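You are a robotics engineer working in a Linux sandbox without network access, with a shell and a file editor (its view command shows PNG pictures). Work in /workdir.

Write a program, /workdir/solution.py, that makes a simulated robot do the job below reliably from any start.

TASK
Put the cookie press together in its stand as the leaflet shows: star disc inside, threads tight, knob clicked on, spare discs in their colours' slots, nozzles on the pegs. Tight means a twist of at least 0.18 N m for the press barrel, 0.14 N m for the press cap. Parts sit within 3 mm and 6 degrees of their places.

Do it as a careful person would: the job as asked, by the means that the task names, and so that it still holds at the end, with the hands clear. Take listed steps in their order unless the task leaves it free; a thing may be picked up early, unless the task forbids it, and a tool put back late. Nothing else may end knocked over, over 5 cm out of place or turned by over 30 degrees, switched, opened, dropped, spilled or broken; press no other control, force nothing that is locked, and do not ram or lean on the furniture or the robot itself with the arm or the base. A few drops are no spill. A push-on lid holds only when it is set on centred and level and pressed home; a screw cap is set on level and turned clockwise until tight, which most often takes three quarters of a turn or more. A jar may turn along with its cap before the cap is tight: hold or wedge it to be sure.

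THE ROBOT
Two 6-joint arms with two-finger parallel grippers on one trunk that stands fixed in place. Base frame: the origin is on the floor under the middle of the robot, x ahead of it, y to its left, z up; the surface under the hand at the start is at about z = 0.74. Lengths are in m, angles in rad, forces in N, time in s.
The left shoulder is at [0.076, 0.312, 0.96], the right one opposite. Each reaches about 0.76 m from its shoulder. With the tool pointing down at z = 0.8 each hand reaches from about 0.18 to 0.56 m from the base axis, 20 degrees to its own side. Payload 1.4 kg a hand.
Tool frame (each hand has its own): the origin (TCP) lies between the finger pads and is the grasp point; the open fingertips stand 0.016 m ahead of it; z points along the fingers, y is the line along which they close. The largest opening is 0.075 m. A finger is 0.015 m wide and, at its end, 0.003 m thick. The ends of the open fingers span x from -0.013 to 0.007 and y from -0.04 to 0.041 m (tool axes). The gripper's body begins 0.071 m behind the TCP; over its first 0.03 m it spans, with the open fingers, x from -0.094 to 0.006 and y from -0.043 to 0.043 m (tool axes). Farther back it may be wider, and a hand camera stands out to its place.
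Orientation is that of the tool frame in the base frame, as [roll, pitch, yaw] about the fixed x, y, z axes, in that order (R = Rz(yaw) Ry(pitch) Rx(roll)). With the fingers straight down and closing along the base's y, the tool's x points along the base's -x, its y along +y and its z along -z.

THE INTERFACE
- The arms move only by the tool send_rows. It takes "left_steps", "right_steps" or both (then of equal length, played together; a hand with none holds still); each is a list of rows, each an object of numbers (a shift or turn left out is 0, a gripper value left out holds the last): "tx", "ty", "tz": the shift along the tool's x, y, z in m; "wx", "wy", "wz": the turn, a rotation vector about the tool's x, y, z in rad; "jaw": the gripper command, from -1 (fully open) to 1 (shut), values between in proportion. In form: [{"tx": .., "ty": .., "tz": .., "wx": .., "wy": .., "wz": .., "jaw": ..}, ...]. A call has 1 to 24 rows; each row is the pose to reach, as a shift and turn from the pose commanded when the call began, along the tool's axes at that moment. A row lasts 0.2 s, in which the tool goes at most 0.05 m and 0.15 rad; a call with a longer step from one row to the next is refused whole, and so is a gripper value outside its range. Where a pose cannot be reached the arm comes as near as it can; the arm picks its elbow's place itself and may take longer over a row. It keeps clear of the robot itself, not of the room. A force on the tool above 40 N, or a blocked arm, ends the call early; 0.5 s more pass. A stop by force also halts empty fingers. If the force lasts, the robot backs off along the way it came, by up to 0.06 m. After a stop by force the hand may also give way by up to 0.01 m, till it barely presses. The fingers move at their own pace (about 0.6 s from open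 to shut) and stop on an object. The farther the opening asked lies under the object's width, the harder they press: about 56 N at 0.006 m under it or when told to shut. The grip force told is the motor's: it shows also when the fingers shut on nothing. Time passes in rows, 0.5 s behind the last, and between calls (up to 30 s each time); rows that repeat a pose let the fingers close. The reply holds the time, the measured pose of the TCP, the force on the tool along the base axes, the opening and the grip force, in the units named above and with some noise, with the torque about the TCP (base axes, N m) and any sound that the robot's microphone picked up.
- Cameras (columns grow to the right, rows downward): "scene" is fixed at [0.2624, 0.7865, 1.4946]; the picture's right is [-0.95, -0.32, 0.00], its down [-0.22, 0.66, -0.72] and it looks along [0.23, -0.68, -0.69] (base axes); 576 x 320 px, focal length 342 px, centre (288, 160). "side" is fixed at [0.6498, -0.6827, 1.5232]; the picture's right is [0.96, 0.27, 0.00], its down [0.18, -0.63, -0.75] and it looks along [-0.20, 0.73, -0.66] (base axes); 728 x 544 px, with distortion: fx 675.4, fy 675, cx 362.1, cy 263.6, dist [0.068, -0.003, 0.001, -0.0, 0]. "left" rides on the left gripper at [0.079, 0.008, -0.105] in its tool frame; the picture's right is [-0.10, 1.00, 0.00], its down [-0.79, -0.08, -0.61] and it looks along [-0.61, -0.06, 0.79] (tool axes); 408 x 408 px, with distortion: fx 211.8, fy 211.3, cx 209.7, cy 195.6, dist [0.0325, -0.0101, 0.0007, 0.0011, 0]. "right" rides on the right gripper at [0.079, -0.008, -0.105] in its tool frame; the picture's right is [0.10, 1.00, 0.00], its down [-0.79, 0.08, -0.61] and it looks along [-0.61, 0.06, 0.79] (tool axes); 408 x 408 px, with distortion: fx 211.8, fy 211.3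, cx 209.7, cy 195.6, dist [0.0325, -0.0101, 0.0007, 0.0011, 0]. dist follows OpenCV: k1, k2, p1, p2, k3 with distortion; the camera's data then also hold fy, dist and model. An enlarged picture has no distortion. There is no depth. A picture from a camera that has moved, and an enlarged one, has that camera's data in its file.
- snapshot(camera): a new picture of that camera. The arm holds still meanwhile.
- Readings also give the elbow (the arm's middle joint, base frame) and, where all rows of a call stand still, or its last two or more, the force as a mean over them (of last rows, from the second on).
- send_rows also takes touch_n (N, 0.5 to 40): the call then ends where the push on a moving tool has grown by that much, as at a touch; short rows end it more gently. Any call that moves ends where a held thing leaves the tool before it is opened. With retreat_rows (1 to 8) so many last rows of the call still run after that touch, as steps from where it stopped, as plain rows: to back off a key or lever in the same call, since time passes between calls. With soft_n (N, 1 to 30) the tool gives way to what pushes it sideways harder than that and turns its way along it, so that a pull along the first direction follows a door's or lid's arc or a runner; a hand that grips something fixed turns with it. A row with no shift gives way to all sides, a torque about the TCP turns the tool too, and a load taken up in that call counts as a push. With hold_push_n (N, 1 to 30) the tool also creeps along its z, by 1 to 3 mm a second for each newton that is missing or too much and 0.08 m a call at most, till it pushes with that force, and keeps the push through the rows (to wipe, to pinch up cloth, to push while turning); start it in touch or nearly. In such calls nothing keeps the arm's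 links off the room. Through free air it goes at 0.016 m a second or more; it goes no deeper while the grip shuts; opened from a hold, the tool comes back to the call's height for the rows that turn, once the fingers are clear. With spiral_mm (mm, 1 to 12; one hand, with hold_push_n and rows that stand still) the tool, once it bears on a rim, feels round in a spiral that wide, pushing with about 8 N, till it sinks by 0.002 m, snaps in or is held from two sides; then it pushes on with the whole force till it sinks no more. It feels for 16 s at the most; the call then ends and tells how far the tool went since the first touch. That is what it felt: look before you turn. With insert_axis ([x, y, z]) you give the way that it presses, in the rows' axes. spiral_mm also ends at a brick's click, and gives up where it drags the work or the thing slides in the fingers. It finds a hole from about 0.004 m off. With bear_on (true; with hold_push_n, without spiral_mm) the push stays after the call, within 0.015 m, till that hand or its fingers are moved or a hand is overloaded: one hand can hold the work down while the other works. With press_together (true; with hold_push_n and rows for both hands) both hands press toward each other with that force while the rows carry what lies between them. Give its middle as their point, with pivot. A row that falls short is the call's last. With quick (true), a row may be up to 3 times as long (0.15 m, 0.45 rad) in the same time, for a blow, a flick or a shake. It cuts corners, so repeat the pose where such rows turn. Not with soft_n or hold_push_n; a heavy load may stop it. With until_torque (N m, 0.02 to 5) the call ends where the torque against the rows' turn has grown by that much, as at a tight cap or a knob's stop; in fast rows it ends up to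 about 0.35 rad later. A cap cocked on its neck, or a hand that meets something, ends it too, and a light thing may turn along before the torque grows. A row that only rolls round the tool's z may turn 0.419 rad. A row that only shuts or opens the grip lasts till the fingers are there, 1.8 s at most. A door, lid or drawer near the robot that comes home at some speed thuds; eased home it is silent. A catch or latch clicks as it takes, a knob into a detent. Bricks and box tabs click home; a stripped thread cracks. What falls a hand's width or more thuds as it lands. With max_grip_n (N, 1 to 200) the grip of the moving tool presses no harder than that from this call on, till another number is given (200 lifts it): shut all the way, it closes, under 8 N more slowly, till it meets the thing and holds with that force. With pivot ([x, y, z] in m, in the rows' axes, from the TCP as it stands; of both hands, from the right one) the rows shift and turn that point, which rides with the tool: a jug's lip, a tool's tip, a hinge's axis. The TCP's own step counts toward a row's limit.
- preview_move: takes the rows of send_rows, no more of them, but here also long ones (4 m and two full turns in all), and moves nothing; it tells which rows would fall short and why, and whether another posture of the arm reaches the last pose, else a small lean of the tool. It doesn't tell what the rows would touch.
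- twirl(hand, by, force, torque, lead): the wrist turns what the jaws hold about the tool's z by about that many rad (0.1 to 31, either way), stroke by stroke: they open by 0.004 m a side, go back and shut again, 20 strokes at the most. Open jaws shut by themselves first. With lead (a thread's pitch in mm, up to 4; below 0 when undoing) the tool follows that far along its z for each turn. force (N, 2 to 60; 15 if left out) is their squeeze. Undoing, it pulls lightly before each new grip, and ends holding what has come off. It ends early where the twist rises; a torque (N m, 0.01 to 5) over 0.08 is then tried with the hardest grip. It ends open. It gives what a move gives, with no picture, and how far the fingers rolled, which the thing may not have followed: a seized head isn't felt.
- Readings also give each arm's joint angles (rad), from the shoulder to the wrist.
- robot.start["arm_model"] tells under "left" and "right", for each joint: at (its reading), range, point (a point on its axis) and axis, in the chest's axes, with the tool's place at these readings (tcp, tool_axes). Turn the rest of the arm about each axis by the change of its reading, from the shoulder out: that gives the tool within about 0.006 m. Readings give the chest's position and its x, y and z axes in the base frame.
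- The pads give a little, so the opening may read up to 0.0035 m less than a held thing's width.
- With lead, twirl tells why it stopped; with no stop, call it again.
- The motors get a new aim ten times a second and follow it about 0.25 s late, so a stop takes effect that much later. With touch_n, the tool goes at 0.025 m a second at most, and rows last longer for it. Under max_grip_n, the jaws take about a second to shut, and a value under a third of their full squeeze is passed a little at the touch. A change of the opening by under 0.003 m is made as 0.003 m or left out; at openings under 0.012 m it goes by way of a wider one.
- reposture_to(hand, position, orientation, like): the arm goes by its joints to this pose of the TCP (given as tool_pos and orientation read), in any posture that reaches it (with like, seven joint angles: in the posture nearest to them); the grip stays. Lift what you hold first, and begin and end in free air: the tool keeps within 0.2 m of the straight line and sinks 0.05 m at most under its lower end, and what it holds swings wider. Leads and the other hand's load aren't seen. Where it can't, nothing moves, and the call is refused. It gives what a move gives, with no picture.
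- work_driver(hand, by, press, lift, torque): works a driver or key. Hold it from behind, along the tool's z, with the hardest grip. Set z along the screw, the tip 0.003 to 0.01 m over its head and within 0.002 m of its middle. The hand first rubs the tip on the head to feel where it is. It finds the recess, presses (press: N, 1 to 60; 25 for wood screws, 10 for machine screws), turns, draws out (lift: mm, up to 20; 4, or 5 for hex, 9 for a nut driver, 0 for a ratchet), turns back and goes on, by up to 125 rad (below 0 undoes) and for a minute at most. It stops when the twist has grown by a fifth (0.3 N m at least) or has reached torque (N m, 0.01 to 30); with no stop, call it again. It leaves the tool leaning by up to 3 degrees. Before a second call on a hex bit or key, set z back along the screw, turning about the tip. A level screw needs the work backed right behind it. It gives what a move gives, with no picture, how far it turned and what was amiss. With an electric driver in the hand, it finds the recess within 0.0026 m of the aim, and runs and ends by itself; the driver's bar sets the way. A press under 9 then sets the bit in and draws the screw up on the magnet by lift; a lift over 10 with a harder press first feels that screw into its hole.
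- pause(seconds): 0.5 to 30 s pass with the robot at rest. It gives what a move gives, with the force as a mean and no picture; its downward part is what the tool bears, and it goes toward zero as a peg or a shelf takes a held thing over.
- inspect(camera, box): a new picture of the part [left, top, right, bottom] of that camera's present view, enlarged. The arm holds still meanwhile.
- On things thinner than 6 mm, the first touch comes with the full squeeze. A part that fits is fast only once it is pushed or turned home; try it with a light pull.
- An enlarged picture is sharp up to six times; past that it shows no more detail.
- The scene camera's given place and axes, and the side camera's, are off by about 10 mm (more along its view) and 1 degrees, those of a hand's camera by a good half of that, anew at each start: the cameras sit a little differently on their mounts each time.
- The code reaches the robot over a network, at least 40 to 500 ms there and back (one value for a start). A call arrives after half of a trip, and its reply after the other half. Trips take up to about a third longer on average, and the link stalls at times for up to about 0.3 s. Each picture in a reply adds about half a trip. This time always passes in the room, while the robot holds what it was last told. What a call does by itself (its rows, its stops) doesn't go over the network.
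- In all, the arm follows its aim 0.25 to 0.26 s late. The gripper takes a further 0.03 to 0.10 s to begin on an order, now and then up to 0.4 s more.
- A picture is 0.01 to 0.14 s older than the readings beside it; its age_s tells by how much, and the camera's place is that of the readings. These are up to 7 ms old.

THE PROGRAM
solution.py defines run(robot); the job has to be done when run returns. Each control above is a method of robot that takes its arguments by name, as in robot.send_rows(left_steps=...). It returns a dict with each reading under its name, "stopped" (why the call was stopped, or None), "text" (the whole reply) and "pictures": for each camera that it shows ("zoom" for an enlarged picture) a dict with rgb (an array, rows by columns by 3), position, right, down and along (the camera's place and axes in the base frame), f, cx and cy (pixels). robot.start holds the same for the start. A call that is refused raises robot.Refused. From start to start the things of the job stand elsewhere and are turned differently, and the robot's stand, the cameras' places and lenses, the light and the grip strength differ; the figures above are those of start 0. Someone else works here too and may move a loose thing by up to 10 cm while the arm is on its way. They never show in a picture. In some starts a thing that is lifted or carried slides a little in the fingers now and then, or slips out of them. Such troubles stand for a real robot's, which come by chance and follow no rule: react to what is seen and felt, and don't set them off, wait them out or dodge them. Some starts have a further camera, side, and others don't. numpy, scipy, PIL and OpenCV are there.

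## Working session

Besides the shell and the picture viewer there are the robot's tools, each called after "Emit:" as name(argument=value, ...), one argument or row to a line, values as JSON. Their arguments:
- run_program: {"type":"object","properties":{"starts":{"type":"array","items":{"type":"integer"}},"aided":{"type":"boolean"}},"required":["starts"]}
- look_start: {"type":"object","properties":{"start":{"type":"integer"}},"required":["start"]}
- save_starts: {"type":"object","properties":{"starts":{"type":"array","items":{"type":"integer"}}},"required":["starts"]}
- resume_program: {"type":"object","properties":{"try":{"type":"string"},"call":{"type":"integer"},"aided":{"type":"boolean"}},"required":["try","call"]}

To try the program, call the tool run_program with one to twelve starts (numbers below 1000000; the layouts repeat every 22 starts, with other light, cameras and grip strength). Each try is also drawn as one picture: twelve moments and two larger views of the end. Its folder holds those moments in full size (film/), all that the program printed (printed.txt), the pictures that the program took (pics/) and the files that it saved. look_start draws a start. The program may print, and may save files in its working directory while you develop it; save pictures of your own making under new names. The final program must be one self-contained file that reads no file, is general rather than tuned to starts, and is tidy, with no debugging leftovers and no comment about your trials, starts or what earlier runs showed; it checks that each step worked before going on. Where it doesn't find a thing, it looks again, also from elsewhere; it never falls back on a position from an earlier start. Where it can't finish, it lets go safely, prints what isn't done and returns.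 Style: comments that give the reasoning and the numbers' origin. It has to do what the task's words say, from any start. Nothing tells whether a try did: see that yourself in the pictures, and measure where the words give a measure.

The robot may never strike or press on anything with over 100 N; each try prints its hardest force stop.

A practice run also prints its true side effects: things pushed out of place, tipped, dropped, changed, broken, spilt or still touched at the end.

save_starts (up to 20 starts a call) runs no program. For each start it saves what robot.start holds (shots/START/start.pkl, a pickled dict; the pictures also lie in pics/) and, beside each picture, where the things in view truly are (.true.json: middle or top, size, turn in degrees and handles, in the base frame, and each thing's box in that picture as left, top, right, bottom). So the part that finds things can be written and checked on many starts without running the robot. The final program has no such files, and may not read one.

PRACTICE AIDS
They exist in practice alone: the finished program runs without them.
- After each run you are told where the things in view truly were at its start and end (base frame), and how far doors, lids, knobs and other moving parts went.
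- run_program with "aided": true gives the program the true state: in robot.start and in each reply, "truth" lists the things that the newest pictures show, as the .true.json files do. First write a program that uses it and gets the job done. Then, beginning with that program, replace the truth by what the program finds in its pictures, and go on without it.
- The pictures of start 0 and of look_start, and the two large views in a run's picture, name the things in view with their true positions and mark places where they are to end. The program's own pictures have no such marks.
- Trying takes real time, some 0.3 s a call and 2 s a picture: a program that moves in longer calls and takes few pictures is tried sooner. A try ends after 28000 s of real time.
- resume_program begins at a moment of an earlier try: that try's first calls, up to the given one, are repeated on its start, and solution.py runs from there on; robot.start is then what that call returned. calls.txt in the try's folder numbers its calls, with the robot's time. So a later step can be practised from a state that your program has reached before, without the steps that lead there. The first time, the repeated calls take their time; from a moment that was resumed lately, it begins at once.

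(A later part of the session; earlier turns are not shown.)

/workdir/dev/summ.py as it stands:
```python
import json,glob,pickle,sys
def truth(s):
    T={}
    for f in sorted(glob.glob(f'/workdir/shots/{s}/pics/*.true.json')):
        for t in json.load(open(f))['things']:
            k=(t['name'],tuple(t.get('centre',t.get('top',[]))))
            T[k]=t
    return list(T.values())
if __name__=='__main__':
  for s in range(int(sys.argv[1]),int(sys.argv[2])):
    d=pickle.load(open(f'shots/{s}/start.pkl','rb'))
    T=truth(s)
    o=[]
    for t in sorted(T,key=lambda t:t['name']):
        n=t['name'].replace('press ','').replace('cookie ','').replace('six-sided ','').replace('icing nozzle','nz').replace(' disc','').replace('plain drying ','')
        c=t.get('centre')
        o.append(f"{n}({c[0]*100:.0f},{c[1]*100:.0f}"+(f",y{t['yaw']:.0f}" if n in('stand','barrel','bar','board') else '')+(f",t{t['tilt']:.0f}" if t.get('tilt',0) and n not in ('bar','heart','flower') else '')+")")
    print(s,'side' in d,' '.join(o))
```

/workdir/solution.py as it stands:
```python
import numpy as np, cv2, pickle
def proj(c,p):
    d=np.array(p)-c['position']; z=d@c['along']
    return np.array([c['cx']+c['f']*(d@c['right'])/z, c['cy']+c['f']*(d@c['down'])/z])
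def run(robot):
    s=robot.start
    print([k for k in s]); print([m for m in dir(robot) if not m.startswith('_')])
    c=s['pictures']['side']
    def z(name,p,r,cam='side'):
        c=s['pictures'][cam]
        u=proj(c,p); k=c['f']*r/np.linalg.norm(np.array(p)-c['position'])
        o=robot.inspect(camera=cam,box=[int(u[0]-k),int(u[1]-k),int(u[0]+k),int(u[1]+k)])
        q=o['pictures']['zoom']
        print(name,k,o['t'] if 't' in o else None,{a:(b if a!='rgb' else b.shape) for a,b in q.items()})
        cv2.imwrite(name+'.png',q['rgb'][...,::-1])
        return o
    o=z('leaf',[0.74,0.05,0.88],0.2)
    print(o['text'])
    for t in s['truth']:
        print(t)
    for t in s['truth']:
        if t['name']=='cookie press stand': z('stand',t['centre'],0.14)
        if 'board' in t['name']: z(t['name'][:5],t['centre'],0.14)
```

Emit:
run_program(
  starts=[2],
  aided=true,
)

```text
start 2: the program crashed; ended at 0 s after 1 calls; force stops 0; side effects: none; picture: runs/003_start2/film.png
truly, at the start (base frame, m): cookie press stand middle [0.438, 0.05, 0.756], turned 15.0 degrees; six-sided press ring middle [0.473, 0.301, 0.76], turned 95.0 degrees; star disc middle [0.451, -0.26, 0.761], turned 102.0 degrees; heart disc middle [0.501, -0.264, 0.773], turned 82.0 degrees; flower disc middle [0.58, -0.275, 0.773], turned 82.0 degrees; bar disc middle [0.541, -0.269, 0.773], turned 82.0 degrees; press plunger middle [0.624, -0.146, 0.806], turned 73.0 degrees; icing nozzle middle [0.48, 0.369, 0.771], turned -22.0 degrees; icing nozzle middle [0.58, 0.34, 0.771], turned 65.0 degrees; icing nozzle middle [0.525, 0.404, 0.771], turned 83.0 degrees; press barrel middle [0.622, 0.409, 0.774], turned 163.0 degrees; press cap middle [0.583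, 0.272, 0.758], turned -86.0 degrees; press knob middle [0.614, -0.302, 0.763], turned 90.0 degrees; plain drying board middle [0.537, 0.352, 0.745], turned -97.0 degrees; striped tea towel middle [0.57, -0.43, 0.763], its own corners [[0.57, -0.462, 0.741], [0.68, -0.37, 0.749], [0.567, -0.375, 0.779], [0.414, -0.519, 0.741]], 21% lying open; slotted drying board middle [0.528, -0.212, 0.752], turned -98.0 degrees
truly, at the end (base frame, m): cookie press stand middle [0.438, 0.05, 0.756], turned 15.0 degrees; six-sided press ring middle [0.473, 0.301, 0.76], turned 95.0 degrees; star disc middle [0.451, -0.26, 0.761], turned 102.0 degrees; heart disc middle [0.501, -0.264, 0.773], turned 82.0 degrees; flower disc middle [0.58, -0.275, 0.773], turned 82.0 degrees; bar disc middle [0.541, -0.269, 0.773], turned 82.0 degrees; press plunger middle [0.624, -0.146, 0.806], turned 73.0 degrees; icing nozzle middle [0.48, 0.369, 0.771], turned -22.0 degrees; icing nozzle middle [0.58, 0.34, 0.771], turned 65.0 degrees; icing nozzle middle [0.525, 0.404, 0.771], turned 83.0 degrees; press barrel middle [0.622, 0.409, 0.774], turned 163.0 degrees; press cap middle [0.583, 0.272, 0.758], turned -86.0 degrees; press knob middle [0.614, -0.302, 0.763], turned 90.0 degrees; plain drying board middle [0.537, 0.352, 0.745], turned -97.0 degrees; striped tea towel middle [0.57, -0.43, 0.763], its own corners [[0.57, -0.462, 0.741], [0.68, -0.37, 0.749], [0.567, -0.375, 0.779], [0.414, -0.519, 0.741]], 21% lying open; slotted drying board middle [0.528, -0.212, 0.752], turned -98.0 degrees
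['stopped', 'text', 't', 'left_tool_pos', 'left_orientation', 'left_wrist_force', 'left_torque', 'left_gripper_width', 'left_gripper_force', 'left_joint angles', 'left_elbow', 'right_tool_pos', 'right_orientation', 'right_wrist_force', 'right_torque', 'right_gripper_width', 'right_gripper_force', 'right_joint angles', 'right_elbow', 'chest position', 'chest axes', 'truth', 'pictures', 'arm_model']
['Refused', 'start']
Traceback (most recent call last):
  File "solution.py", line 17, in run
    o=z('leaf',[0.74,0.05,0.88],0.2)
  File "solution.py", line 12, in z
    o=robot.inspect(camera=cam,box=[int(u[0]-k),int(u[1]-k),int(u[0]+k),int(u[1]+k)])
Refused: -8 is not a number from 0 to 544
```

```bash
cd /workdir; python3 - <<'E'
s=open('solution.py').read()
s=s.replace("box=[int(u[0]-k),int(u[1]-k),int(u[0]+k),int(u[1]+k)]","box=[max(0,int(u[0]-k)),max(0,int(u[1]-k)),int(u[0]+k),int(u[1]+k)]").replace("    for t in s['truth']:\n        print(t)\n","")
open('solution.py','w').write(s)
E
```

```text
(no output)
```

Emit:
run_program(
  starts=[2],
  aided=true,
)

```text
start 2: the program ran to its end; ended at 1 s after 4 calls; force stops 0; side effects: none; picture: runs/004_start2/film.png
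truly, at the start (base frame, m): cookie press stand middle [0.438, 0.05, 0.756], turned 15.0 degrees; six-sided press ring middle [0.473, 0.301, 0.76], turned 95.0 degrees; star disc middle [0.451, -0.26, 0.761], turned 102.0 degrees; heart disc middle [0.501, -0.264, 0.773], turned 82.0 degrees; flower disc middle [0.58, -0.275, 0.773], turned 82.0 degrees; bar disc middle [0.541, -0.269, 0.773], turned 82.0 degrees; press plunger middle [0.624, -0.146, 0.806], turned 73.0 degrees; icing nozzle middle [0.48, 0.369, 0.771], turned -22.0 degrees; icing nozzle middle [0.58, 0.34, 0.771], turned 65.0 degrees; icing nozzle middle [0.525, 0.404, 0.771], turned 83.0 degrees; press barrel middle [0.622, 0.409, 0.774], turned 163.0 degrees; press cap middle [0.583, 0.272, 0.758], turned -86.0 degrees; press knob middle [0.614, -0.302, 0.763], turned 90.0 degrees; plain drying board middle [0.537, 0.352, 0.745], turned -97.0 degrees; striped tea towel middle [0.57, -0.43, 0.763], its own corners [[0.57, -0.462, 0.741], [0.68, -0.37, 0.749], [0.567, -0.375, 0.779], [0.414, -0.519, 0.741]], 21% lying open; slotted drying board middle [0.528, -0.212, 0.752], turned -98.0 degrees
truly, at the end (base frame, m): cookie press stand middle [0.438, 0.05, 0.756], turned 15.0 degrees; six-sided press ring middle [0.473, 0.301, 0.76], turned 95.0 degrees; star disc middle [0.451, -0.26, 0.761], turned 102.0 degrees; heart disc middle [0.501, -0.264, 0.773], turned 82.0 degrees; flower disc middle [0.58, -0.275, 0.773], turned 82.0 degrees; bar disc middle [0.541, -0.269, 0.773], turned 82.0 degrees; press plunger middle [0.624, -0.146, 0.806], turned 73.0 degrees; icing nozzle middle [0.48, 0.369, 0.771], turned -22.0 degrees; icing nozzle middle [0.58, 0.34, 0.771], turned 65.0 degrees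; icing nozzle middle [0.525, 0.404, 0.771], turned 83.0 degrees; press barrel middle [0.622, 0.409, 0.774], turned 163.0 degrees; press cap middle [0.583, 0.272, 0.758], turned -86.0 degrees; press knob middle [0.614, -0.302, 0.763], turned 90.0 degrees; plain drying board middle [0.537, 0.352, 0.745], turned -97.0 degrees; striped tea towel middle [0.57, -0.43, 0.763], its own corners [[0.57, -0.462, 0.741], [0.68, -0.37, 0.749], [0.567, -0.375, 0.779], [0.414, -0.519, 0.741]], 21% lying open; slotted drying board middle [0.528, -0.212, 0.752], turned -98.0 degrees
['stopped', 'text', 't', 'left_tool_pos', 'left_orientation', 'left_wrist_force', 'left_torque', 'left_gripper_width', 'left_gripper_force', 'left_joint angles', 'left_elbow', 'right_tool_pos', 'right_orientation', 'right_wrist_force', 'right_torque', 'right_gripper_width', 'right_gripper_force', 'right_joint angles', 'right_elbow', 'chest position', 'chest axes', 'truth', 'pictures', 'arm_model']
['Refused', 'start']
leaf 118.6846163778365 None {'position': array([0.0875, 0.02  , 1.8005]), 'right': array([ 0.2014, -0.9795,  0.    ]), 'down': array([-0.9074, -0.1866, -0.3767]), 'along': array([ 0.3689,  0.0759, -0.9264]), 'f': 1611.1, 'cx': 216.1, 'cy': 628.1, 'age_s': 0.092, 'rgb': (543, 728, 3)}
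2.41 times; it has an f, cx and cy of its own
stand 85.08112246023717 None {'position': array([0.0875, 0.02  , 1.8005]), 'right': array([ 0.2014, -0.9795,  0.    ]), 'down': array([-0.9074, -0.1866, -0.3767]), 'along': array([ 0.3689,  0.0759, -0.9264]), 'f': 2142.9, 'cx': 284.5, 'cy': 136.2, 'age_s': 0.092, 'rgb': (543, 728, 3)}
plain 78.51623036828455 None {'position': array([0.0875, 0.02  , 1.8005]), 'right': array([ 0.2014, -0.9795,  0.    ]), 'down': array([-0.9074, -0.1866, -0.3767]), 'along': array([ 0.3689,  0.0759, -0.9264]), 'f': 2318.4, 'cx': 827.2, 'cy': 416.7, 'age_s': 0.082, 'rgb': (543, 728, 3)}
slott 80.7894185134695 None {'position': array([0.0875, 0.02  , 1.8005]), 'right': array([ 0.2014, -0.9795,  0.    ]), 'down': array([-0.9074, -0.1866, -0.3767]), 'along': array([ 0.3689,  0.0759, -0.9264]), 'f': 2249.9, 'cx': -265.1, 'cy': 196.6, 'age_s': 0.072, 'rgb': (543, 728, 3)}
```

View /workdir/runs/004_start2/leaf.png

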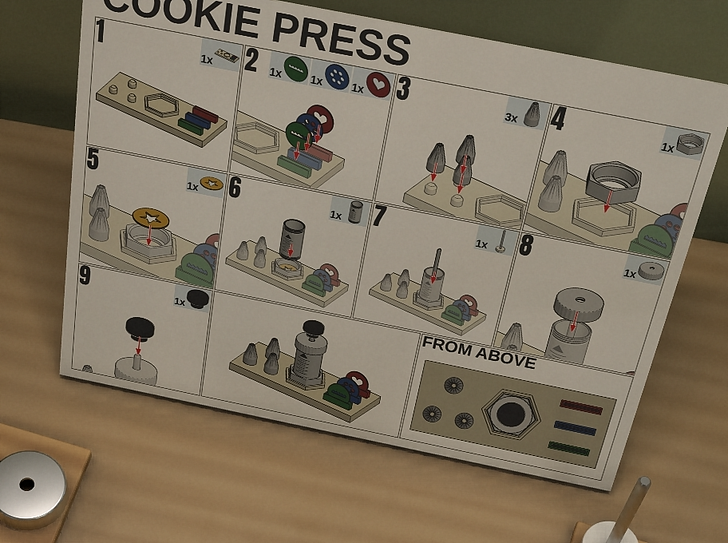

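View /workdir/runs/004_start2/stand.png

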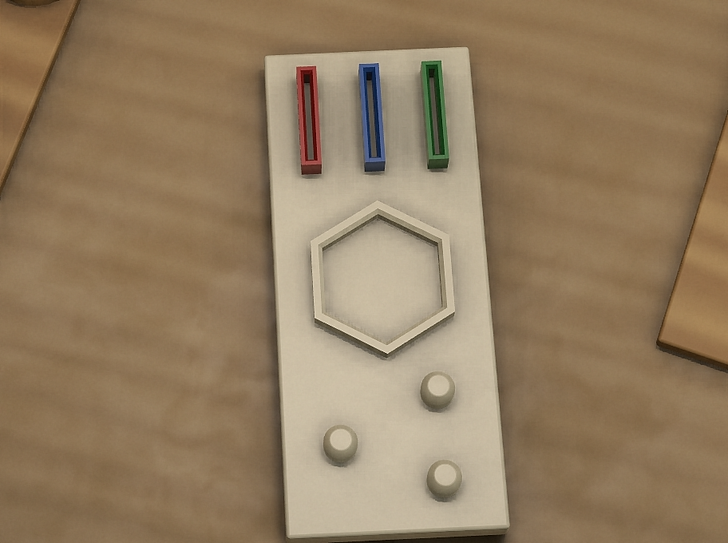

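```bash
cd /workdir; ls -R runs/004_start2; cat runs/004_start2/calls.txt
```

```text
runs/004_start2:
calls.txt
film
film.png
leaf.png
pics
plain.png
printed.txt
slott.png
solution.py
stand.png

runs/004_start2/film:
00_0s.png
01_0s.png
02_0s.png
03_0s.png
04_0s.png
05_0s.png
06_1s.png
07_1s.png
08_1s.png
09_1s.png
10_1s.png
11_1s.png

runs/004_start2/pics:
000_left.json
000_left.png
000_right.json
000_right.png
000_scene.json
000_scene.png
000_side.json
000_side.png
001_zoom.json
001_zoom.png
002_zoom.json
002_zoom.png
003_zoom.json
003_zoom.png
004_zoom.json
004_zoom.png
1 0.1 s inspect
2 0.3 s inspect
3 0.5 s inspect
4 0.7 s inspect
```

```bash
cd /workdir; cat > solution.py <<'E'
import numpy as np, cv2, pickle
def proj(c,p):
    d=np.array(p)-c['position']; z=d@c['along']
    return np.array([c['cx']+c['f']*(d@c['right'])/z, c['cy']+c['f']*(d@c['down'])/z])
def run(robot):
    s=robot.start
    c=s['pictures']['side']
    zc={'f':1611.1,'cx':216.1,'cy':628.1}
    ims=[]
    for (u,v) in [(310,130),(460,150),(610,175),(150,220),(290,245),(440,270),(585,295),(140,330),(310,365),(520,405)]:
        x=(u-zc['cx'])/zc['f']*c['f']+c['cx']; y=(v-zc['cy'])/zc['f']*c['f']+c['cy']
        o=robot.inspect(camera='side',box=[x-45,max(0,y-34),x+45,y+34])
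        print(o['text'],o['pictures']['zoom']['rgb'].shape)
    for t in s['truth']:
        if 'board' in t['name'] or 'towel' in t['name']: continue
        x,y=proj(c,t['centre'])
        o=robot.inspect(camera='side',box=[x-60,max(0,y-45),x+60,y+45])
        print(t['name'],o['text'])
E
```

```text
(no output)
```

Emit:
run_program(
  starts=[2],
  aided=true,
)

```text
start 2: the program ran to its end; ended at 4 s after 23 calls; force stops 0; side effects: none; picture: runs/005_start2/film.png
truly, at the start (base frame, m): cookie press stand middle [0.438, 0.05, 0.756], turned 15.0 degrees; six-sided press ring middle [0.473, 0.301, 0.76], turned 95.0 degrees; star disc middle [0.451, -0.26, 0.761], turned 102.0 degrees; heart disc middle [0.501, -0.264, 0.773], turned 82.0 degrees; flower disc middle [0.58, -0.275, 0.773], turned 82.0 degrees; bar disc middle [0.541, -0.269, 0.773], turned 82.0 degrees; press plunger middle [0.624, -0.146, 0.806], turned 73.0 degrees; icing nozzle middle [0.48, 0.369, 0.771], turned -22.0 degrees; icing nozzle middle [0.58, 0.34, 0.771], turned 65.0 degrees; icing nozzle middle [0.525, 0.404, 0.771], turned 83.0 degrees; press barrel middle [0.622, 0.409, 0.774], turned 163.0 degrees; press cap middle [0.583, 0.272, 0.758], turned -86.0 degrees; press knob middle [0.614, -0.302, 0.763], turned 90.0 degrees; plain drying board middle [0.537, 0.352, 0.745], turned -97.0 degrees; striped tea towel middle [0.57, -0.43, 0.763], its own corners [[0.57, -0.462, 0.741], [0.68, -0.37, 0.749], [0.567, -0.375, 0.779], [0.414, -0.519, 0.741]], 21% lying open; slotted drying board middle [0.528, -0.212, 0.752], turned -98.0 degrees
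truly, at the end (base frame, m): cookie press stand middle [0.438, 0.05, 0.756], turned 15.0 degrees; six-sided press ring middle [0.473, 0.301, 0.76], turned 95.0 degrees; star disc middle [0.451, -0.26, 0.761], turned 102.0 degrees; heart disc middle [0.501, -0.264, 0.773], turned 82.0 degrees; flower disc middle [0.58, -0.275, 0.773], turned 82.0 degrees; bar disc middle [0.541, -0.269, 0.773], turned 82.0 degrees; press plunger middle [0.624, -0.146, 0.806], turned 73.0 degrees; icing nozzle middle [0.48, 0.369, 0.771], turned -22.0 degrees; icing nozzle middle [0.58, 0.34, 0.771], turned 65.0 degrees; icing nozzle middle [0.525, 0.404, 0.771], turned 83.0 degrees; press barrel middle [0.622, 0.409, 0.774], turned 163.0 degrees; press cap middle [0.583, 0.272, 0.758], turned -86.0 degrees; press knob middle [0.614, -0.302, 0.763], turned 90.0 degrees; plain drying board middle [0.537, 0.352, 0.745], turned -97.0 degrees; striped tea towel middle [0.57, -0.43, 0.763], its own corners [[0.57, -0.462, 0.741], [0.68, -0.37, 0.749], [0.567, -0.375, 0.779], [0.414, -0.519, 0.741]], 21% lying open; slotted drying board middle [0.528, -0.212, 0.752], turned -98.0 degrees
8.11 times; it has an f, cx and cy of its own (543, 728, 3)
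8.06 times; it has an f, cx and cy of its own (543, 728, 3)
8.04 times; it has an f, cx and cy of its own (543, 728, 3)
8.07 times; it has an f, cx and cy of its own (543, 728, 3)
8.05 times; it has an f, cx and cy of its own (543, 728, 3)
8.02 times; it has an f, cx and cy of its own (543, 728, 3)
8.01 times; it has an f, cx and cy of its own (543, 728, 3)
8.02 times; it has an f, cx and cy of its own (543, 728, 3)
8.01 times; it has an f, cx and cy of its own (543, 728, 3)
7.99 times; it has an f, cx and cy of its own (543, 728, 3)
cookie press stand 6.04 times; it has an f, cx and cy of its own
six-sided press ring 6.04 times; it has an f, cx and cy of its own
star disc 6.05 times; it has an f, cx and cy of its own
heart disc 6.06 times; it has an f, cx and cy of its own
flower disc 6.06 times; it has an f, cx and cy of its own
bar disc 6.06 times; it has an f, cx and cy of its own
press plunger 6.05 times; it has an f, cx and cy of its own
icing nozzle 6.04 times; it has an f, cx and cy of its own
icing nozzle 6.04 times; it has an f, cx and cy of its own
icing nozzle 6.05 times; it has an f, cx and cy of its own
press barrel 6.04 times; it has an f, cx and cy of its own
press cap 6.04 times; it has an f, cx and cy of its own
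press knob 6.06 times; it has an f, cx and cy of its own
```

```bash
cd /workdir; cat > dev/mont.py <<'E'
import sys,cv2,numpy as np
def mont(files,cols,w,out,label=True,crop=None):
    ims=[]
    for f in files:
        im=cv2.imread(f) if isinstance(f,str) else f
        if crop: im=im[crop[1]:crop[3],crop[0]:crop[2]]
        im=cv2.resize(im,(w,int(round(im.shape[0]*w/im.shape[1]))),interpolation=cv2.INTER_AREA if w<im.shape[1] else cv2.INTER_CUBIC)
        if label and isinstance(f,str): cv2.putText(im,f.split('/')[-1][:-4],(3,12),0,0.4,(0,255,255),1)
        ims.append(im)
    h=max(i.shape[0] for i in ims)
    ims=[np.pad(i,((0,h-i.shape[0]),(0,0),(0,0))) for i in ims]
    while len(ims)%cols: ims.append(ims[0]*0)
    cv2.imwrite(out,np.vstack([np.hstack(ims[i:i+cols]) for i in range(0,len(ims),cols)]))
if __name__=='__main__':
    mont(sys.argv[3:],int(sys.argv[1]),int(sys.argv[2]),'/workdir/dev/m.png')
E
python3 dev/mont.py 3 480 runs/005_start2/pics/00[1-9]_zoom.png; cp dev/m.png dev/m1.png; python3 -c "
import sys; sys.path.insert(0,'dev')
from mont import *
mont([f'runs/005_start2/pics/{i:03d}_zoom.png' for i in (12,13,16,17,18,21,22,23)],4,400,'dev/m.png',crop=(114,21,614,521))"
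```

```text
(no output)
```

View /workdir/dev/m1.png

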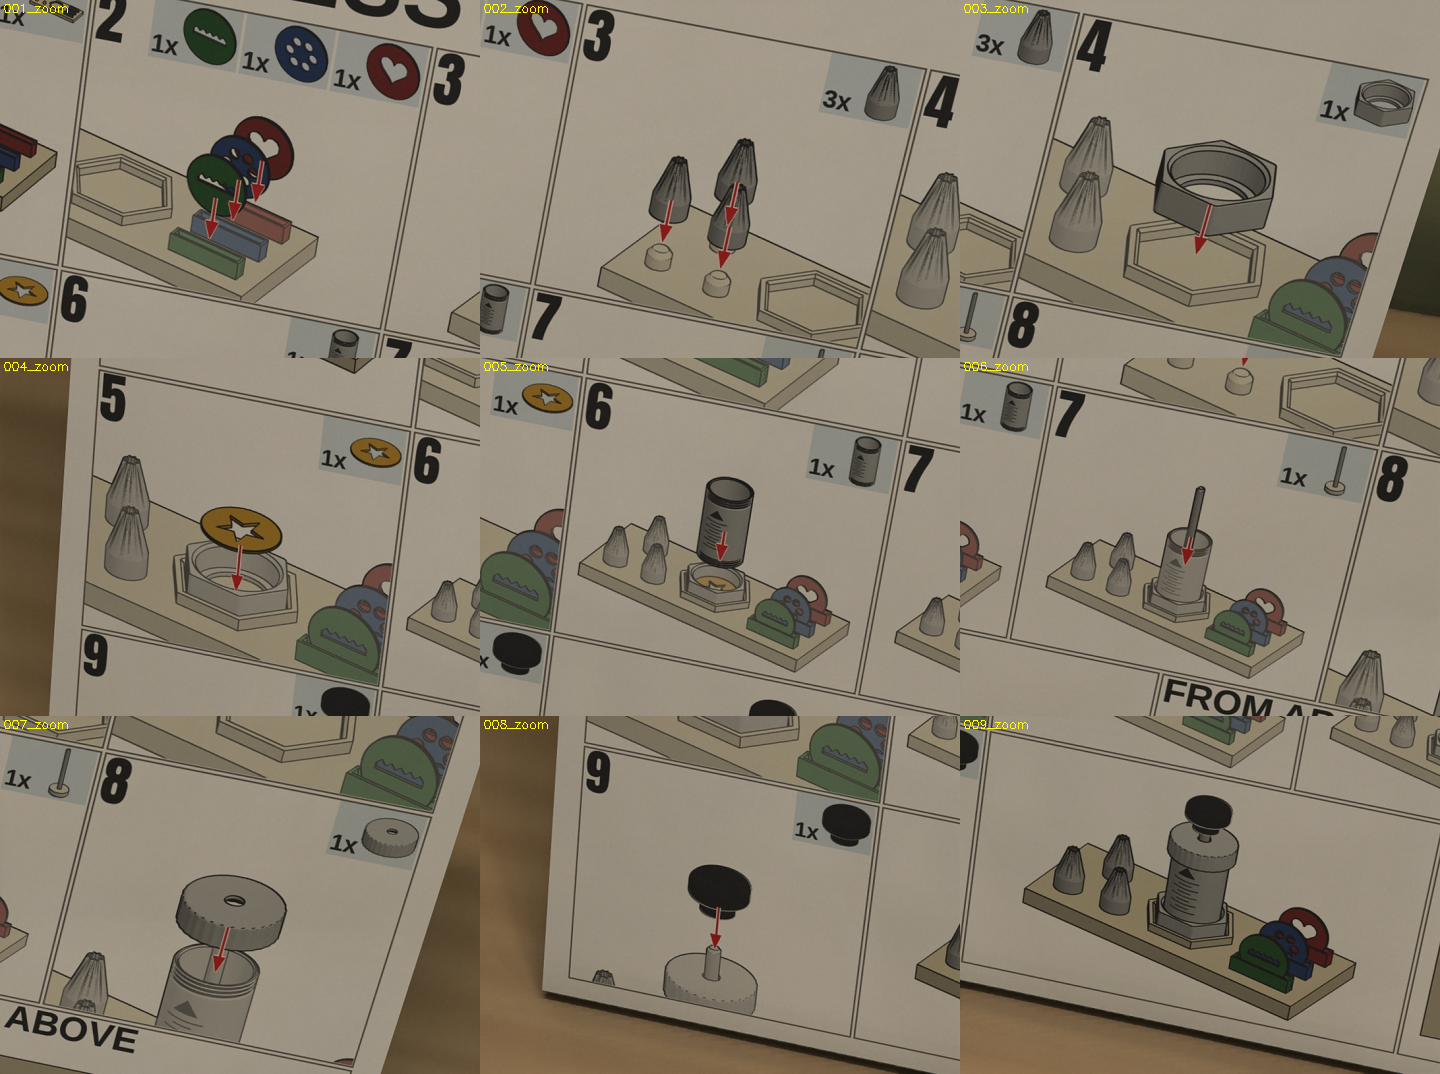

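View /workdir/dev/m.png

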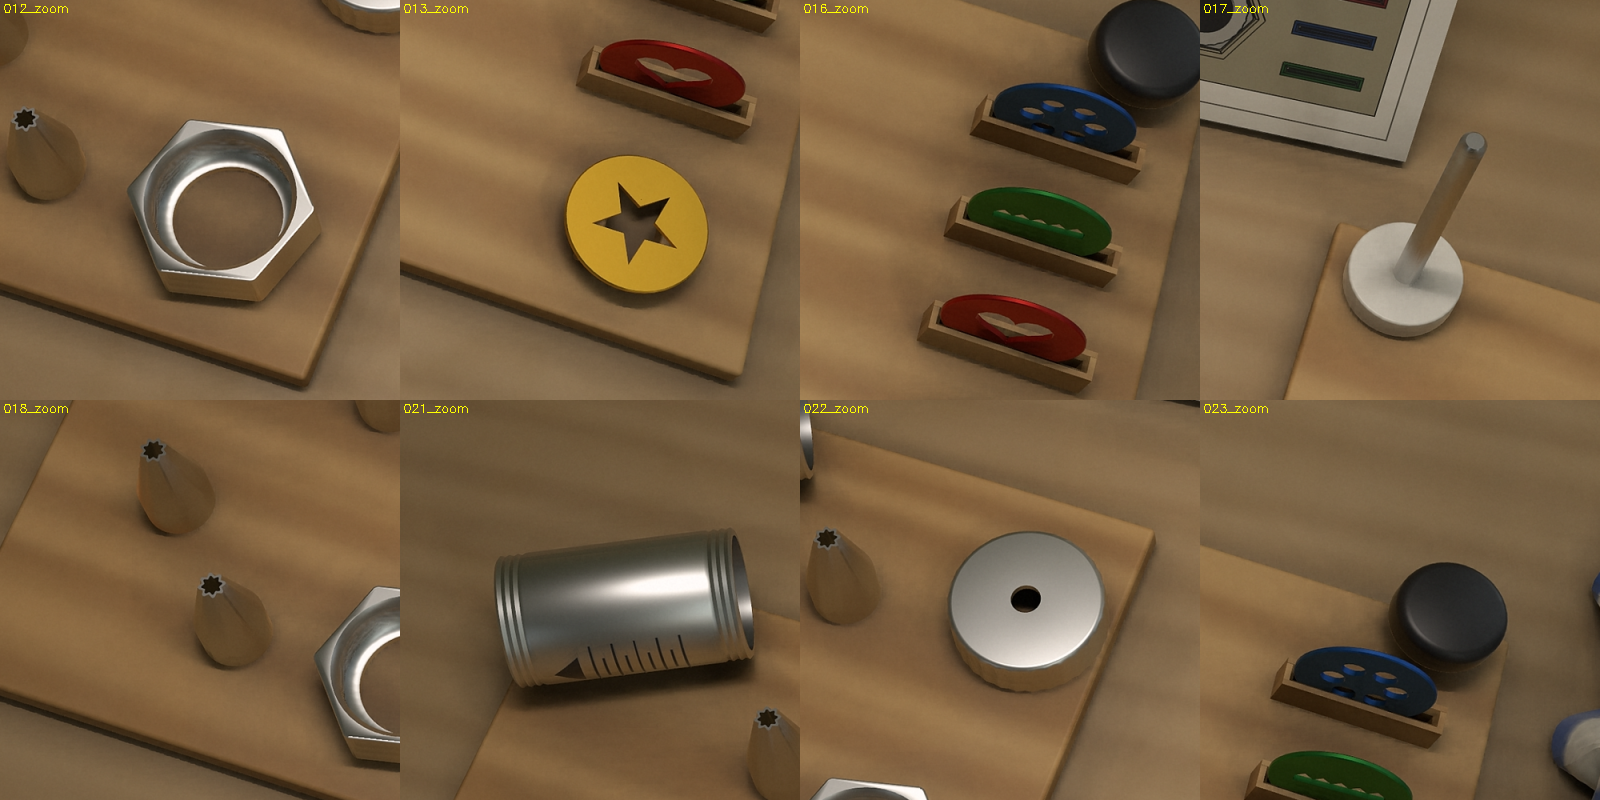

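```bash
cd /workdir; which gcc g++ cc; python3 --version; cat > dev/kin0.py <<'E'
import numpy as np, cv2, pickle, time
from scipy.spatial.transform import Rotation as Rot
def rot(v):
    return cv2.Rodrigues(np.asarray(v,float))[0]
def rvec(R): return Rot.from_matrix(R).as_rotvec()
def pose(R=np.eye(3),p=(0,0,0)):
    T=np.eye(4);T[:3,:3]=R;T[:3,3]=p;return T
def inv(T): return pose(T[:3,:3].T,-T[:3,:3].T@T[:3,3])
J=[0,1,3,4,5,6]
class Chain:
    def __init__(s,m,chest):
        s.q0=np.array(m['at'])[J]; s.lim=np.array(m['range'])[J]
        s.pt=np.array(m['point'])[J]+chest; s.ax=np.array(m['axis'])[J]; s.ax/=np.linalg.norm(s.ax,axis=1)[:,None]
        s.T0=pose(Rot.from_matrix(np.array(m['tool_axes']).T).as_matrix(),np.array(m['tcp'])+chest)
    def fk(s,q,jac=False):
        T=np.eye(4);A=[];P=[]
        for i in range(6):
            A.append(T[:3,:3]@s.ax[i]);P.append(T[:3,:3]@s.pt[i]+T[:3,3])
            R=rot(s.ax[i]*(q[i]-s.q0[i])); T=T@pose(R,s.pt[i]-R@s.pt[i])
        T=T@s.T0
        if not jac: return T
        A=np.array(A);P=np.array(P)
        return T,np.vstack([np.cross(A,T[:3,3]-P).T,A.T])
    def ik(s,T,q):
        q=np.array(q,float)
        for it in range(60):
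            F,Jm=s.fk(q,True); e=np.r_[T[:3,3]-F[:3,3],0.2*rvec(T[:3,:3]@F[:3,:3].T)]
            if np.linalg.norm(e)<1e-5: break
            Jm[3:]*=0.2
            d=np.linalg.solve(Jm.T@Jm+1e-4*np.eye(6),Jm.T@e); d*=min(1,0.4/np.abs(d).max())
            q=np.clip(q+d,s.lim[:,0],s.lim[:,1])
        return q,np.linalg.norm(e)
DOWN=np.diag([-1.,1,-1])
def Rz(a): return rot([0,0,a])
def Ry(a): return rot([0,a,0])
def Rx(a): return rot([a,0,0])
def tool(head,lean,roll=0): return Rz(head)@Ry(-lean)@DOWN@Rz(roll)
E
cat > dev/t1.py <<'E'
from kin0 import *
np.set_printoptions(precision=4,suppress=True,linewidth=150)
for st in (0,3):
  d=pickle.load(open(f'/workdir/shots/{st}/start.pkl','rb'))
  for h in('left','right'):
    c=Chain(d['arm_model'][h],np.array([0,0,.96]))
    q=np.array([0,0,np.pi/2,0,np.pi/2,0.]);T=np.eye(4)
    if st==0 or h=='left':
      for i in range(6):
        print(T[:3,:3]@c.ax[i],T[:3,:3]@c.pt[i]+T[:3,3]);R=rot(c.ax[i]*(q[i]-c.q0[i])); T=T@pose(R,c.pt[i]-R@c.pt[i])
      print((T@c.T0)[:3])
c=Chain(d['arm_model']['left'],np.array([0,0,.96]))
for z in (.76,.8,.88):
  for lean in (-45,-30,-15,0,15,30,45,60,75,90):
    ok=[]
    for r in np.arange(.1,.85,.01):
        q,e=c.ik(pose(tool(0,np.radians(lean)),[.06+r,.3,z]),[0,.5,1.5,.5,1.57,0])
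        if e<1e-3: ok.append(r)
    print(z,lean,np.round([min(ok),max(ok)],2) if ok else None)
E
cd dev; python3 t1.py
```

```text
Python 3.13.15
[ 0.  0. -1.] [0.06   0.3    0.9191]
[-0.  1.  0.] [0.08 0.3  0.96]
[-0.  1.  0.] [0.08   0.2999 1.224 ]
[-0.  1.  0.] [0.325 0.3   1.284]
[ 0.0001 -0.      1.    ] [0.3991 0.3001 1.3235]
[-1. -0.  0.] [0.4343 0.3    1.284 ]
[[-0.     -0.      1.      0.5653]
 [ 0.      1.      0.      0.3001]
 [-1.      0.     -0.      1.24  ]]
[0. 0. 1.] [ 0.06   -0.3     0.9191]
[-0.0001  1.      0.    ] [ 0.08   -0.2999  0.96  ]
[-0.0001  1.      0.    ] [ 0.08  -0.3    1.224]
[-0.0001  1.     -0.    ] [ 0.325 -0.3    1.284]
[ 0.  0. -1.] [ 0.3991 -0.2999  1.3234]
[1.     0.0001 0.0001] [ 0.4343 -0.3     1.284 ]
[[ 0.0001 -0.0001  1.      0.5653]
 [ 0.      1.      0.0001 -0.2999]
 [-1.      0.      0.0001  1.24  ]]
[ 0.  0. -1.] [0.06   0.3    0.9191]
[0. 1. 0.] [0.08 0.3  0.96]
[0. 1. 0.] [0.0801 0.3    1.224 ]
[0. 1. 0.] [0.325  0.2999 1.284 ]
[-0.  0.  1.] [0.399  0.3    1.3235]
[-1.      0.     -0.0001] [0.4343 0.3    1.2839]
[[ 0.0001  0.      1.      0.5653]
 [ 0.0001  1.     -0.      0.3   ]
 [-1.      0.0001  0.0001  1.24  ]]
0.76 -45 [0.1  0.28]
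0.76 -30 [0.1  0.35]
0.76 -15 [0.1  0.42]
0.76 0 [0.1  0.49]
0.76 15 [0.12 0.55]
0.76 30 [0.19 0.61]
0.76 45 [0.25 0.67]
0.76 60 [0.32 0.72]
0.76 75 [0.46 0.74]
0.76 90 [0.58 0.75]
0.8 -45 [0.1  0.26]
0.8 -30 [0.1  0.34]
0.8 -15 [0.1  0.42]
0.8 0 [0.1  0.48]
0.8 15 [0.1  0.55]
0.8 30 [0.15 0.61]
0.8 45 [0.24 0.67]
0.8 60 [0.3  0.72]
0.8 75 [0.42 0.75]
0.8 90 [0.56 0.76]
0.88 -45 [0.1 0.2]
0.88 -30 [0.1  0.29]
0.88 -15 [0.1  0.38]
0.88 0 [0.1  0.46]
0.88 15 [0.1  0.53]
0.88 30 [0.1  0.59]
0.88 45 [0.13 0.66]
0.88 60 [0.24 0.71]
0.88 75 [0.33 0.75]
0.88 90 [0.5  0.77]which: no gcc in (/usr/local/sbin:/usr/local/bin:/usr/sbin:/usr/bin:/sbin:/bin)
which: no g++ in (/usr/local/sbin:/usr/local/bin:/usr/sbin:/usr/bin:/sbin:/bin)
which: no cc in (/usr/local/sbin:/usr/local/bin:/usr/sbin:/usr/bin:/sbin:/bin)
```

```bash
cd /workdir
cat > dev/base.py <<'E'
import numpy as np, cv2, pickle, time
from scipy.spatial.transform import Rotation as Rot
np.set_printoptions(precision=4,suppress=True,linewidth=170)
def rot(v): return cv2.Rodrigues(np.asarray(v,float))[0]
def rvec(R): return Rot.from_matrix(R).as_rotvec()
def pose(R=np.eye(3),p=(0,0,0)):
    T=np.eye(4);T[:3,:3]=R;T[:3,3]=p;return T
def inv(T): return pose(T[:3,:3].T,-T[:3,:3].T@T[:3,3])
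def Rz(a): return rot([0,0,a])
def Ry(a): return rot([0,a,0])
def Rx(a): return rot([a,0,0])
DOWN=np.diag([-1.,1,-1]); D=np.pi/180
def tool(head,lean,roll=0): return Rz(head)@Ry(-lean)@DOWN@Rz(roll)
R0=np.array([[0,0,1.],[0,1,0],[-1,0,0]])
SG={'left':-1,'right':1}
L1,L2,A2=0.264,np.hypot(.245,.06),np.arctan2(.06,.245)
def fk(h,q,frames=False):
    s=SG[h]
    Ts=[pose(Rz(s*q[0]),[.06,-s*.3,.96]),pose(Ry(q[1]),[.02,0,0]),pose(Ry(q[2]-np.pi/2),[0,0,.264]),pose(Ry(q[3]),[.245,0,.06]),pose(Rz(-s*(q[4]-np.pi/2)),[.0741,0,0]),pose(Rx(s*q[5])),pose(R0,[.1662,0,-.044])]
    F=[Ts[0]]
    for T in Ts[1:]: F.append(F[-1]@T)
    return F if frames else F[-1]
LIM=np.array([[-2.58,3.01],[-1.535,2.059],[.035,3.054],[-1.535,1.535],[.035,3.106],[-2.059,2.059]])
def ik(h,T):
    s=SG[h];R=T[:3,:3];W=T[:3,3]-.1662*R[:,2]-.044*R[:,0]-[.06,-s*.3,.96]
    a=np.arctan2(W[1],W[0]);M=Rz(-a)@R@R0.T
    b=np.arcsin(np.clip(M[1,0],-1,1));ph=np.arctan2(-M[2,0],M[0,0]);c=np.arctan2(-M[1,2],M[1,1])
    r=np.hypot(W[0],W[1])-.02-.0741*np.cos(ph);z=W[2]+.0741*np.sin(ph)
    k=(r*r+z*z-L1*L1-L2*L2)/(2*L1*L2)
    if abs(k)>1: return None
    e=np.arccos(k);q2=np.arctan2(r,z)-np.arctan2(L2*np.sin(e),L1+L2*np.cos(e));q3=e+A2
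    q=np.array([s*a,q2,q3,ph-q2-q3+np.pi/2,np.pi/2-s*b,s*c])
    return q if np.all((q>LIM[:,0])&(q<LIM[:,1])) else None
class Bot:
    def __init__(s,robot):
        s.r=robot;s.s=dict(robot.start);s.log=[];s.cmd={h:s.T(h) for h in SG};s.f=open('log.txt','w');s.npic=0
    def p(s,*a): print(*a,file=s.f,flush=True)
    def call(s,name,**k):
        t=time.time();o=getattr(s.r,name)(**k);s.s.update(o)
        e={a:b for a,b in s.s.items() if a not in('pictures','arm_model')};e['call']=(name,k);e['real']=time.time()-t;e['cmd']=dict(s.cmd)
        e['pics']={c:{a:b for a,b in p.items() if a!='rgb'} for c,p in o.get('pictures',{}).items()}
        s.log.append(e);return o
    def save(s): pickle.dump(s.log,open('log.pkl','wb'))
    def T(s,h): return pose(Rot.from_euler('xyz',s.s[h+'_orientation']).as_matrix(),s.s[h+'_tool_pos'])
    def q(s,h): return np.array(s.s[h+'_joint angles'])[[0,1,3,4,5,6]]
    def rows(s,h,Ts,jaw=None,**k):
        B=inv(s.cmd[h]);rows=[]
        for T in Ts:
            d=B@T;r=dict(zip(('tx','ty','tz','wx','wy','wz'),map(float,np.r_[d[:3,3],rvec(d[:3,:3])])))
            if jaw is not None: r['jaw']=jaw
            rows.append(r)
        s.cmd[h]=Ts[-1]
        return s.call('send_rows',**{h+'_steps':rows},**k)
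    def move(s,h,T,jaw=None,v=.04,w=.12,hold=0,**k):
        A=s.cmd[h];dp=T[:3,3]-A[:3,3];dw=rvec(T[:3,:3]@A[:3,:3].T)
        n=max(1,int(np.ceil(max(np.linalg.norm(dp)/v,np.linalg.norm(dw)/w))))
        Ts=[pose(rot(dw*i/n)@A[:3,:3],A[:3,3]+dp*i/n) for i in range(1,n+1)]+[T]*hold
        for i in range(0,len(Ts),24): o=s.rows(h,Ts[i:i+24],jaw,**k)
        return o
    def err(s,h,T=None):
        T=s.cmd[h] if T is None else T;M=s.T(h)
        return np.round(np.r_[(M[:3,3]-T[:3,3])*1000,rvec(M[:3,:3]@T[:3,:3].T)/D],2)
def proj(c,p):
    d=np.array(p)-c['position']; z=d@c['along']
    return np.array([c['cx']+c['f']*(d@c['right'])/z, c['cy']+c['f']*(d@c['down'])/z])
def camT(c): return pose(Rot.from_matrix(np.array([c['right'],c['down'],c['along']]).T).as_matrix(),c['position'])
def zoom(b,cam,c,p,k):
    H,W=c['rgb'].shape[:2];x,y=proj(c,p);w,h=W/k/2,H/k/2
    x=np.clip(x,w,W-w);y=np.clip(y,h,H-h)
    return b.call('inspect',camera=cam,box=[float(v) for v in(x-w,y-h,x+w,y+h)])
E
cat > solution.py <<'E'
import sys; sys.path.insert(0,'/workdir/dev')
from base import *
def run(robot):
    b=Bot(robot); s=robot.start
    tr={t['name']:t for t in s['truth']}
    C=np.array(tr['cookie press stand']['centre'])
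    rng=np.random.default_rng(0)
    try:
      for h in ('left','right'):
        home=b.cmd[h].copy()
        X=inv(b.T(h))@camT(s['pictures'][h])
        n=0
        while n<14:
            hd=np.arctan2(C[1]+SG[h]*.3,C[0]-.06)
            R=Rz(hd)@Rx(rng.uniform(-.4,.4))@tool(0,rng.uniform(0,.8),rng.uniform(-1.3,1.3))
            d=rng.uniform(.2,.3); ray=np.array([rng.uniform(-.2,.2),rng.uniform(-.5,-.3),1]); ray/=np.linalg.norm(ray)
            T=pose(R,C-R@(X[:3,:3]@ray*d+X[:3,3]))
            q=ik(h,T)
            if q is None or q[2]<.7 or T[2,3]<.84 or T[0,3]>.55: continue
            n+=1
            o=b.move(h,T)
            if n==1: b.p(o['text'],o.get('pictures',{}).keys())
            b.p(h,n,o['t'],b.err(h),o[h+'_wrist_force'],round(b.log[-1]['real'],2),o['stopped'])
            o=b.call('snapshot',camera=h)
            if n==1: b.p(o['text'],o.keys(),b.log[-1]['real'])
            if n in (3,7):
                zoom(b,'side',s['pictures']['side'],T[:3,3]-.06*T[:3,2],3)
                zoom(b,'scene',s['pictures']['scene'],T[:3,3]-.06*T[:3,2],3)
                zoom(b,h,o['pictures'][h],C,3); b.p(b.log[-1]['real'],b.log[-1]['pics'])
        # small steps
        for ax in range(3):
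            for st in [1]*6+[-1]*10:
                T=b.cmd[h].copy();T[ax,3]+=st*.001
                o=b.move(h,T); b.p(ax,st,o['t'],b.T(h)[:3,3],b.err(h),o[h+'_wrist_force'],round(b.log[-1]['real'],2))
            if h=='right': break
        b.move(h,home)
    finally: b.save()
E
```

```text
(no output)
```

Emit:
run_program(
  starts=[2],
  aided=true,
)

```text
start 2: the program ran to its end; ended at 146 s after 134 calls; force stops 0; side effects: none; picture: runs/006_start2/film.png
truly, at the start (base frame, m): cookie press stand middle [0.438, 0.05, 0.756], turned 15.0 degrees; six-sided press ring middle [0.473, 0.301, 0.76], turned 95.0 degrees; star disc middle [0.451, -0.26, 0.761], turned 102.0 degrees; heart disc middle [0.501, -0.264, 0.773], turned 82.0 degrees; flower disc middle [0.58, -0.275, 0.773], turned 82.0 degrees; bar disc middle [0.541, -0.269, 0.773], turned 82.0 degrees; press plunger middle [0.624, -0.146, 0.806], turned 73.0 degrees; icing nozzle middle [0.48, 0.369, 0.771], turned -22.0 degrees; icing nozzle middle [0.58, 0.34, 0.771], turned 65.0 degrees; icing nozzle middle [0.525, 0.404, 0.771], turned 83.0 degrees; press barrel middle [0.622, 0.409, 0.774], turned 163.0 degrees; press cap middle [0.583, 0.272, 0.758], turned -86.0 degrees; press knob middle [0.614, -0.302, 0.763], turned 90.0 degrees; plain drying board middle [0.537, 0.352, 0.745], turned -97.0 degrees; striped tea towel middle [0.57, -0.43, 0.763], its own corners [[0.57, -0.462, 0.741], [0.68, -0.37, 0.749], [0.567, -0.375, 0.779], [0.414, -0.519, 0.741]], 21% lying open; slotted drying board middle [0.528, -0.212, 0.752], turned -98.0 degrees
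truly, at the end (base frame, m): cookie press stand middle [0.438, 0.05, 0.756], turned 15.0 degrees; six-sided press ring middle [0.473, 0.301, 0.76], turned 95.0 degrees; star disc middle [0.451, -0.26, 0.761], turned 102.0 degrees; heart disc middle [0.501, -0.264, 0.773], turned 82.0 degrees; flower disc middle [0.58, -0.275, 0.773], turned 82.0 degrees; bar disc middle [0.541, -0.269, 0.773], turned 82.0 degrees; press plunger middle [0.624, -0.146, 0.806], turned 73.0 degrees; icing nozzle middle [0.48, 0.369, 0.771], turned -22.0 degrees; icing nozzle middle [0.58, 0.34, 0.771], turned 65.0 degrees; icing nozzle middle [0.525, 0.404, 0.771], turned 83.0 degrees; press barrel middle [0.622, 0.409, 0.774], turned 163.0 degrees; press cap middle [0.583, 0.272, 0.758], turned -86.0 degrees; press knob middle [0.614, -0.302, 0.763], turned 90.0 degrees; plain drying board middle [0.537, 0.352, 0.745], turned -97.0 degrees; striped tea towel middle [0.57, -0.43, 0.763], its own corners [[0.57, -0.462, 0.741], [0.68, -0.37, 0.749], [0.567, -0.375, 0.779], [0.414, -0.519, 0.741]], 21% lying open; slotted drying board middle [0.528, -0.212, 0.752], turned -98.0 degrees
```

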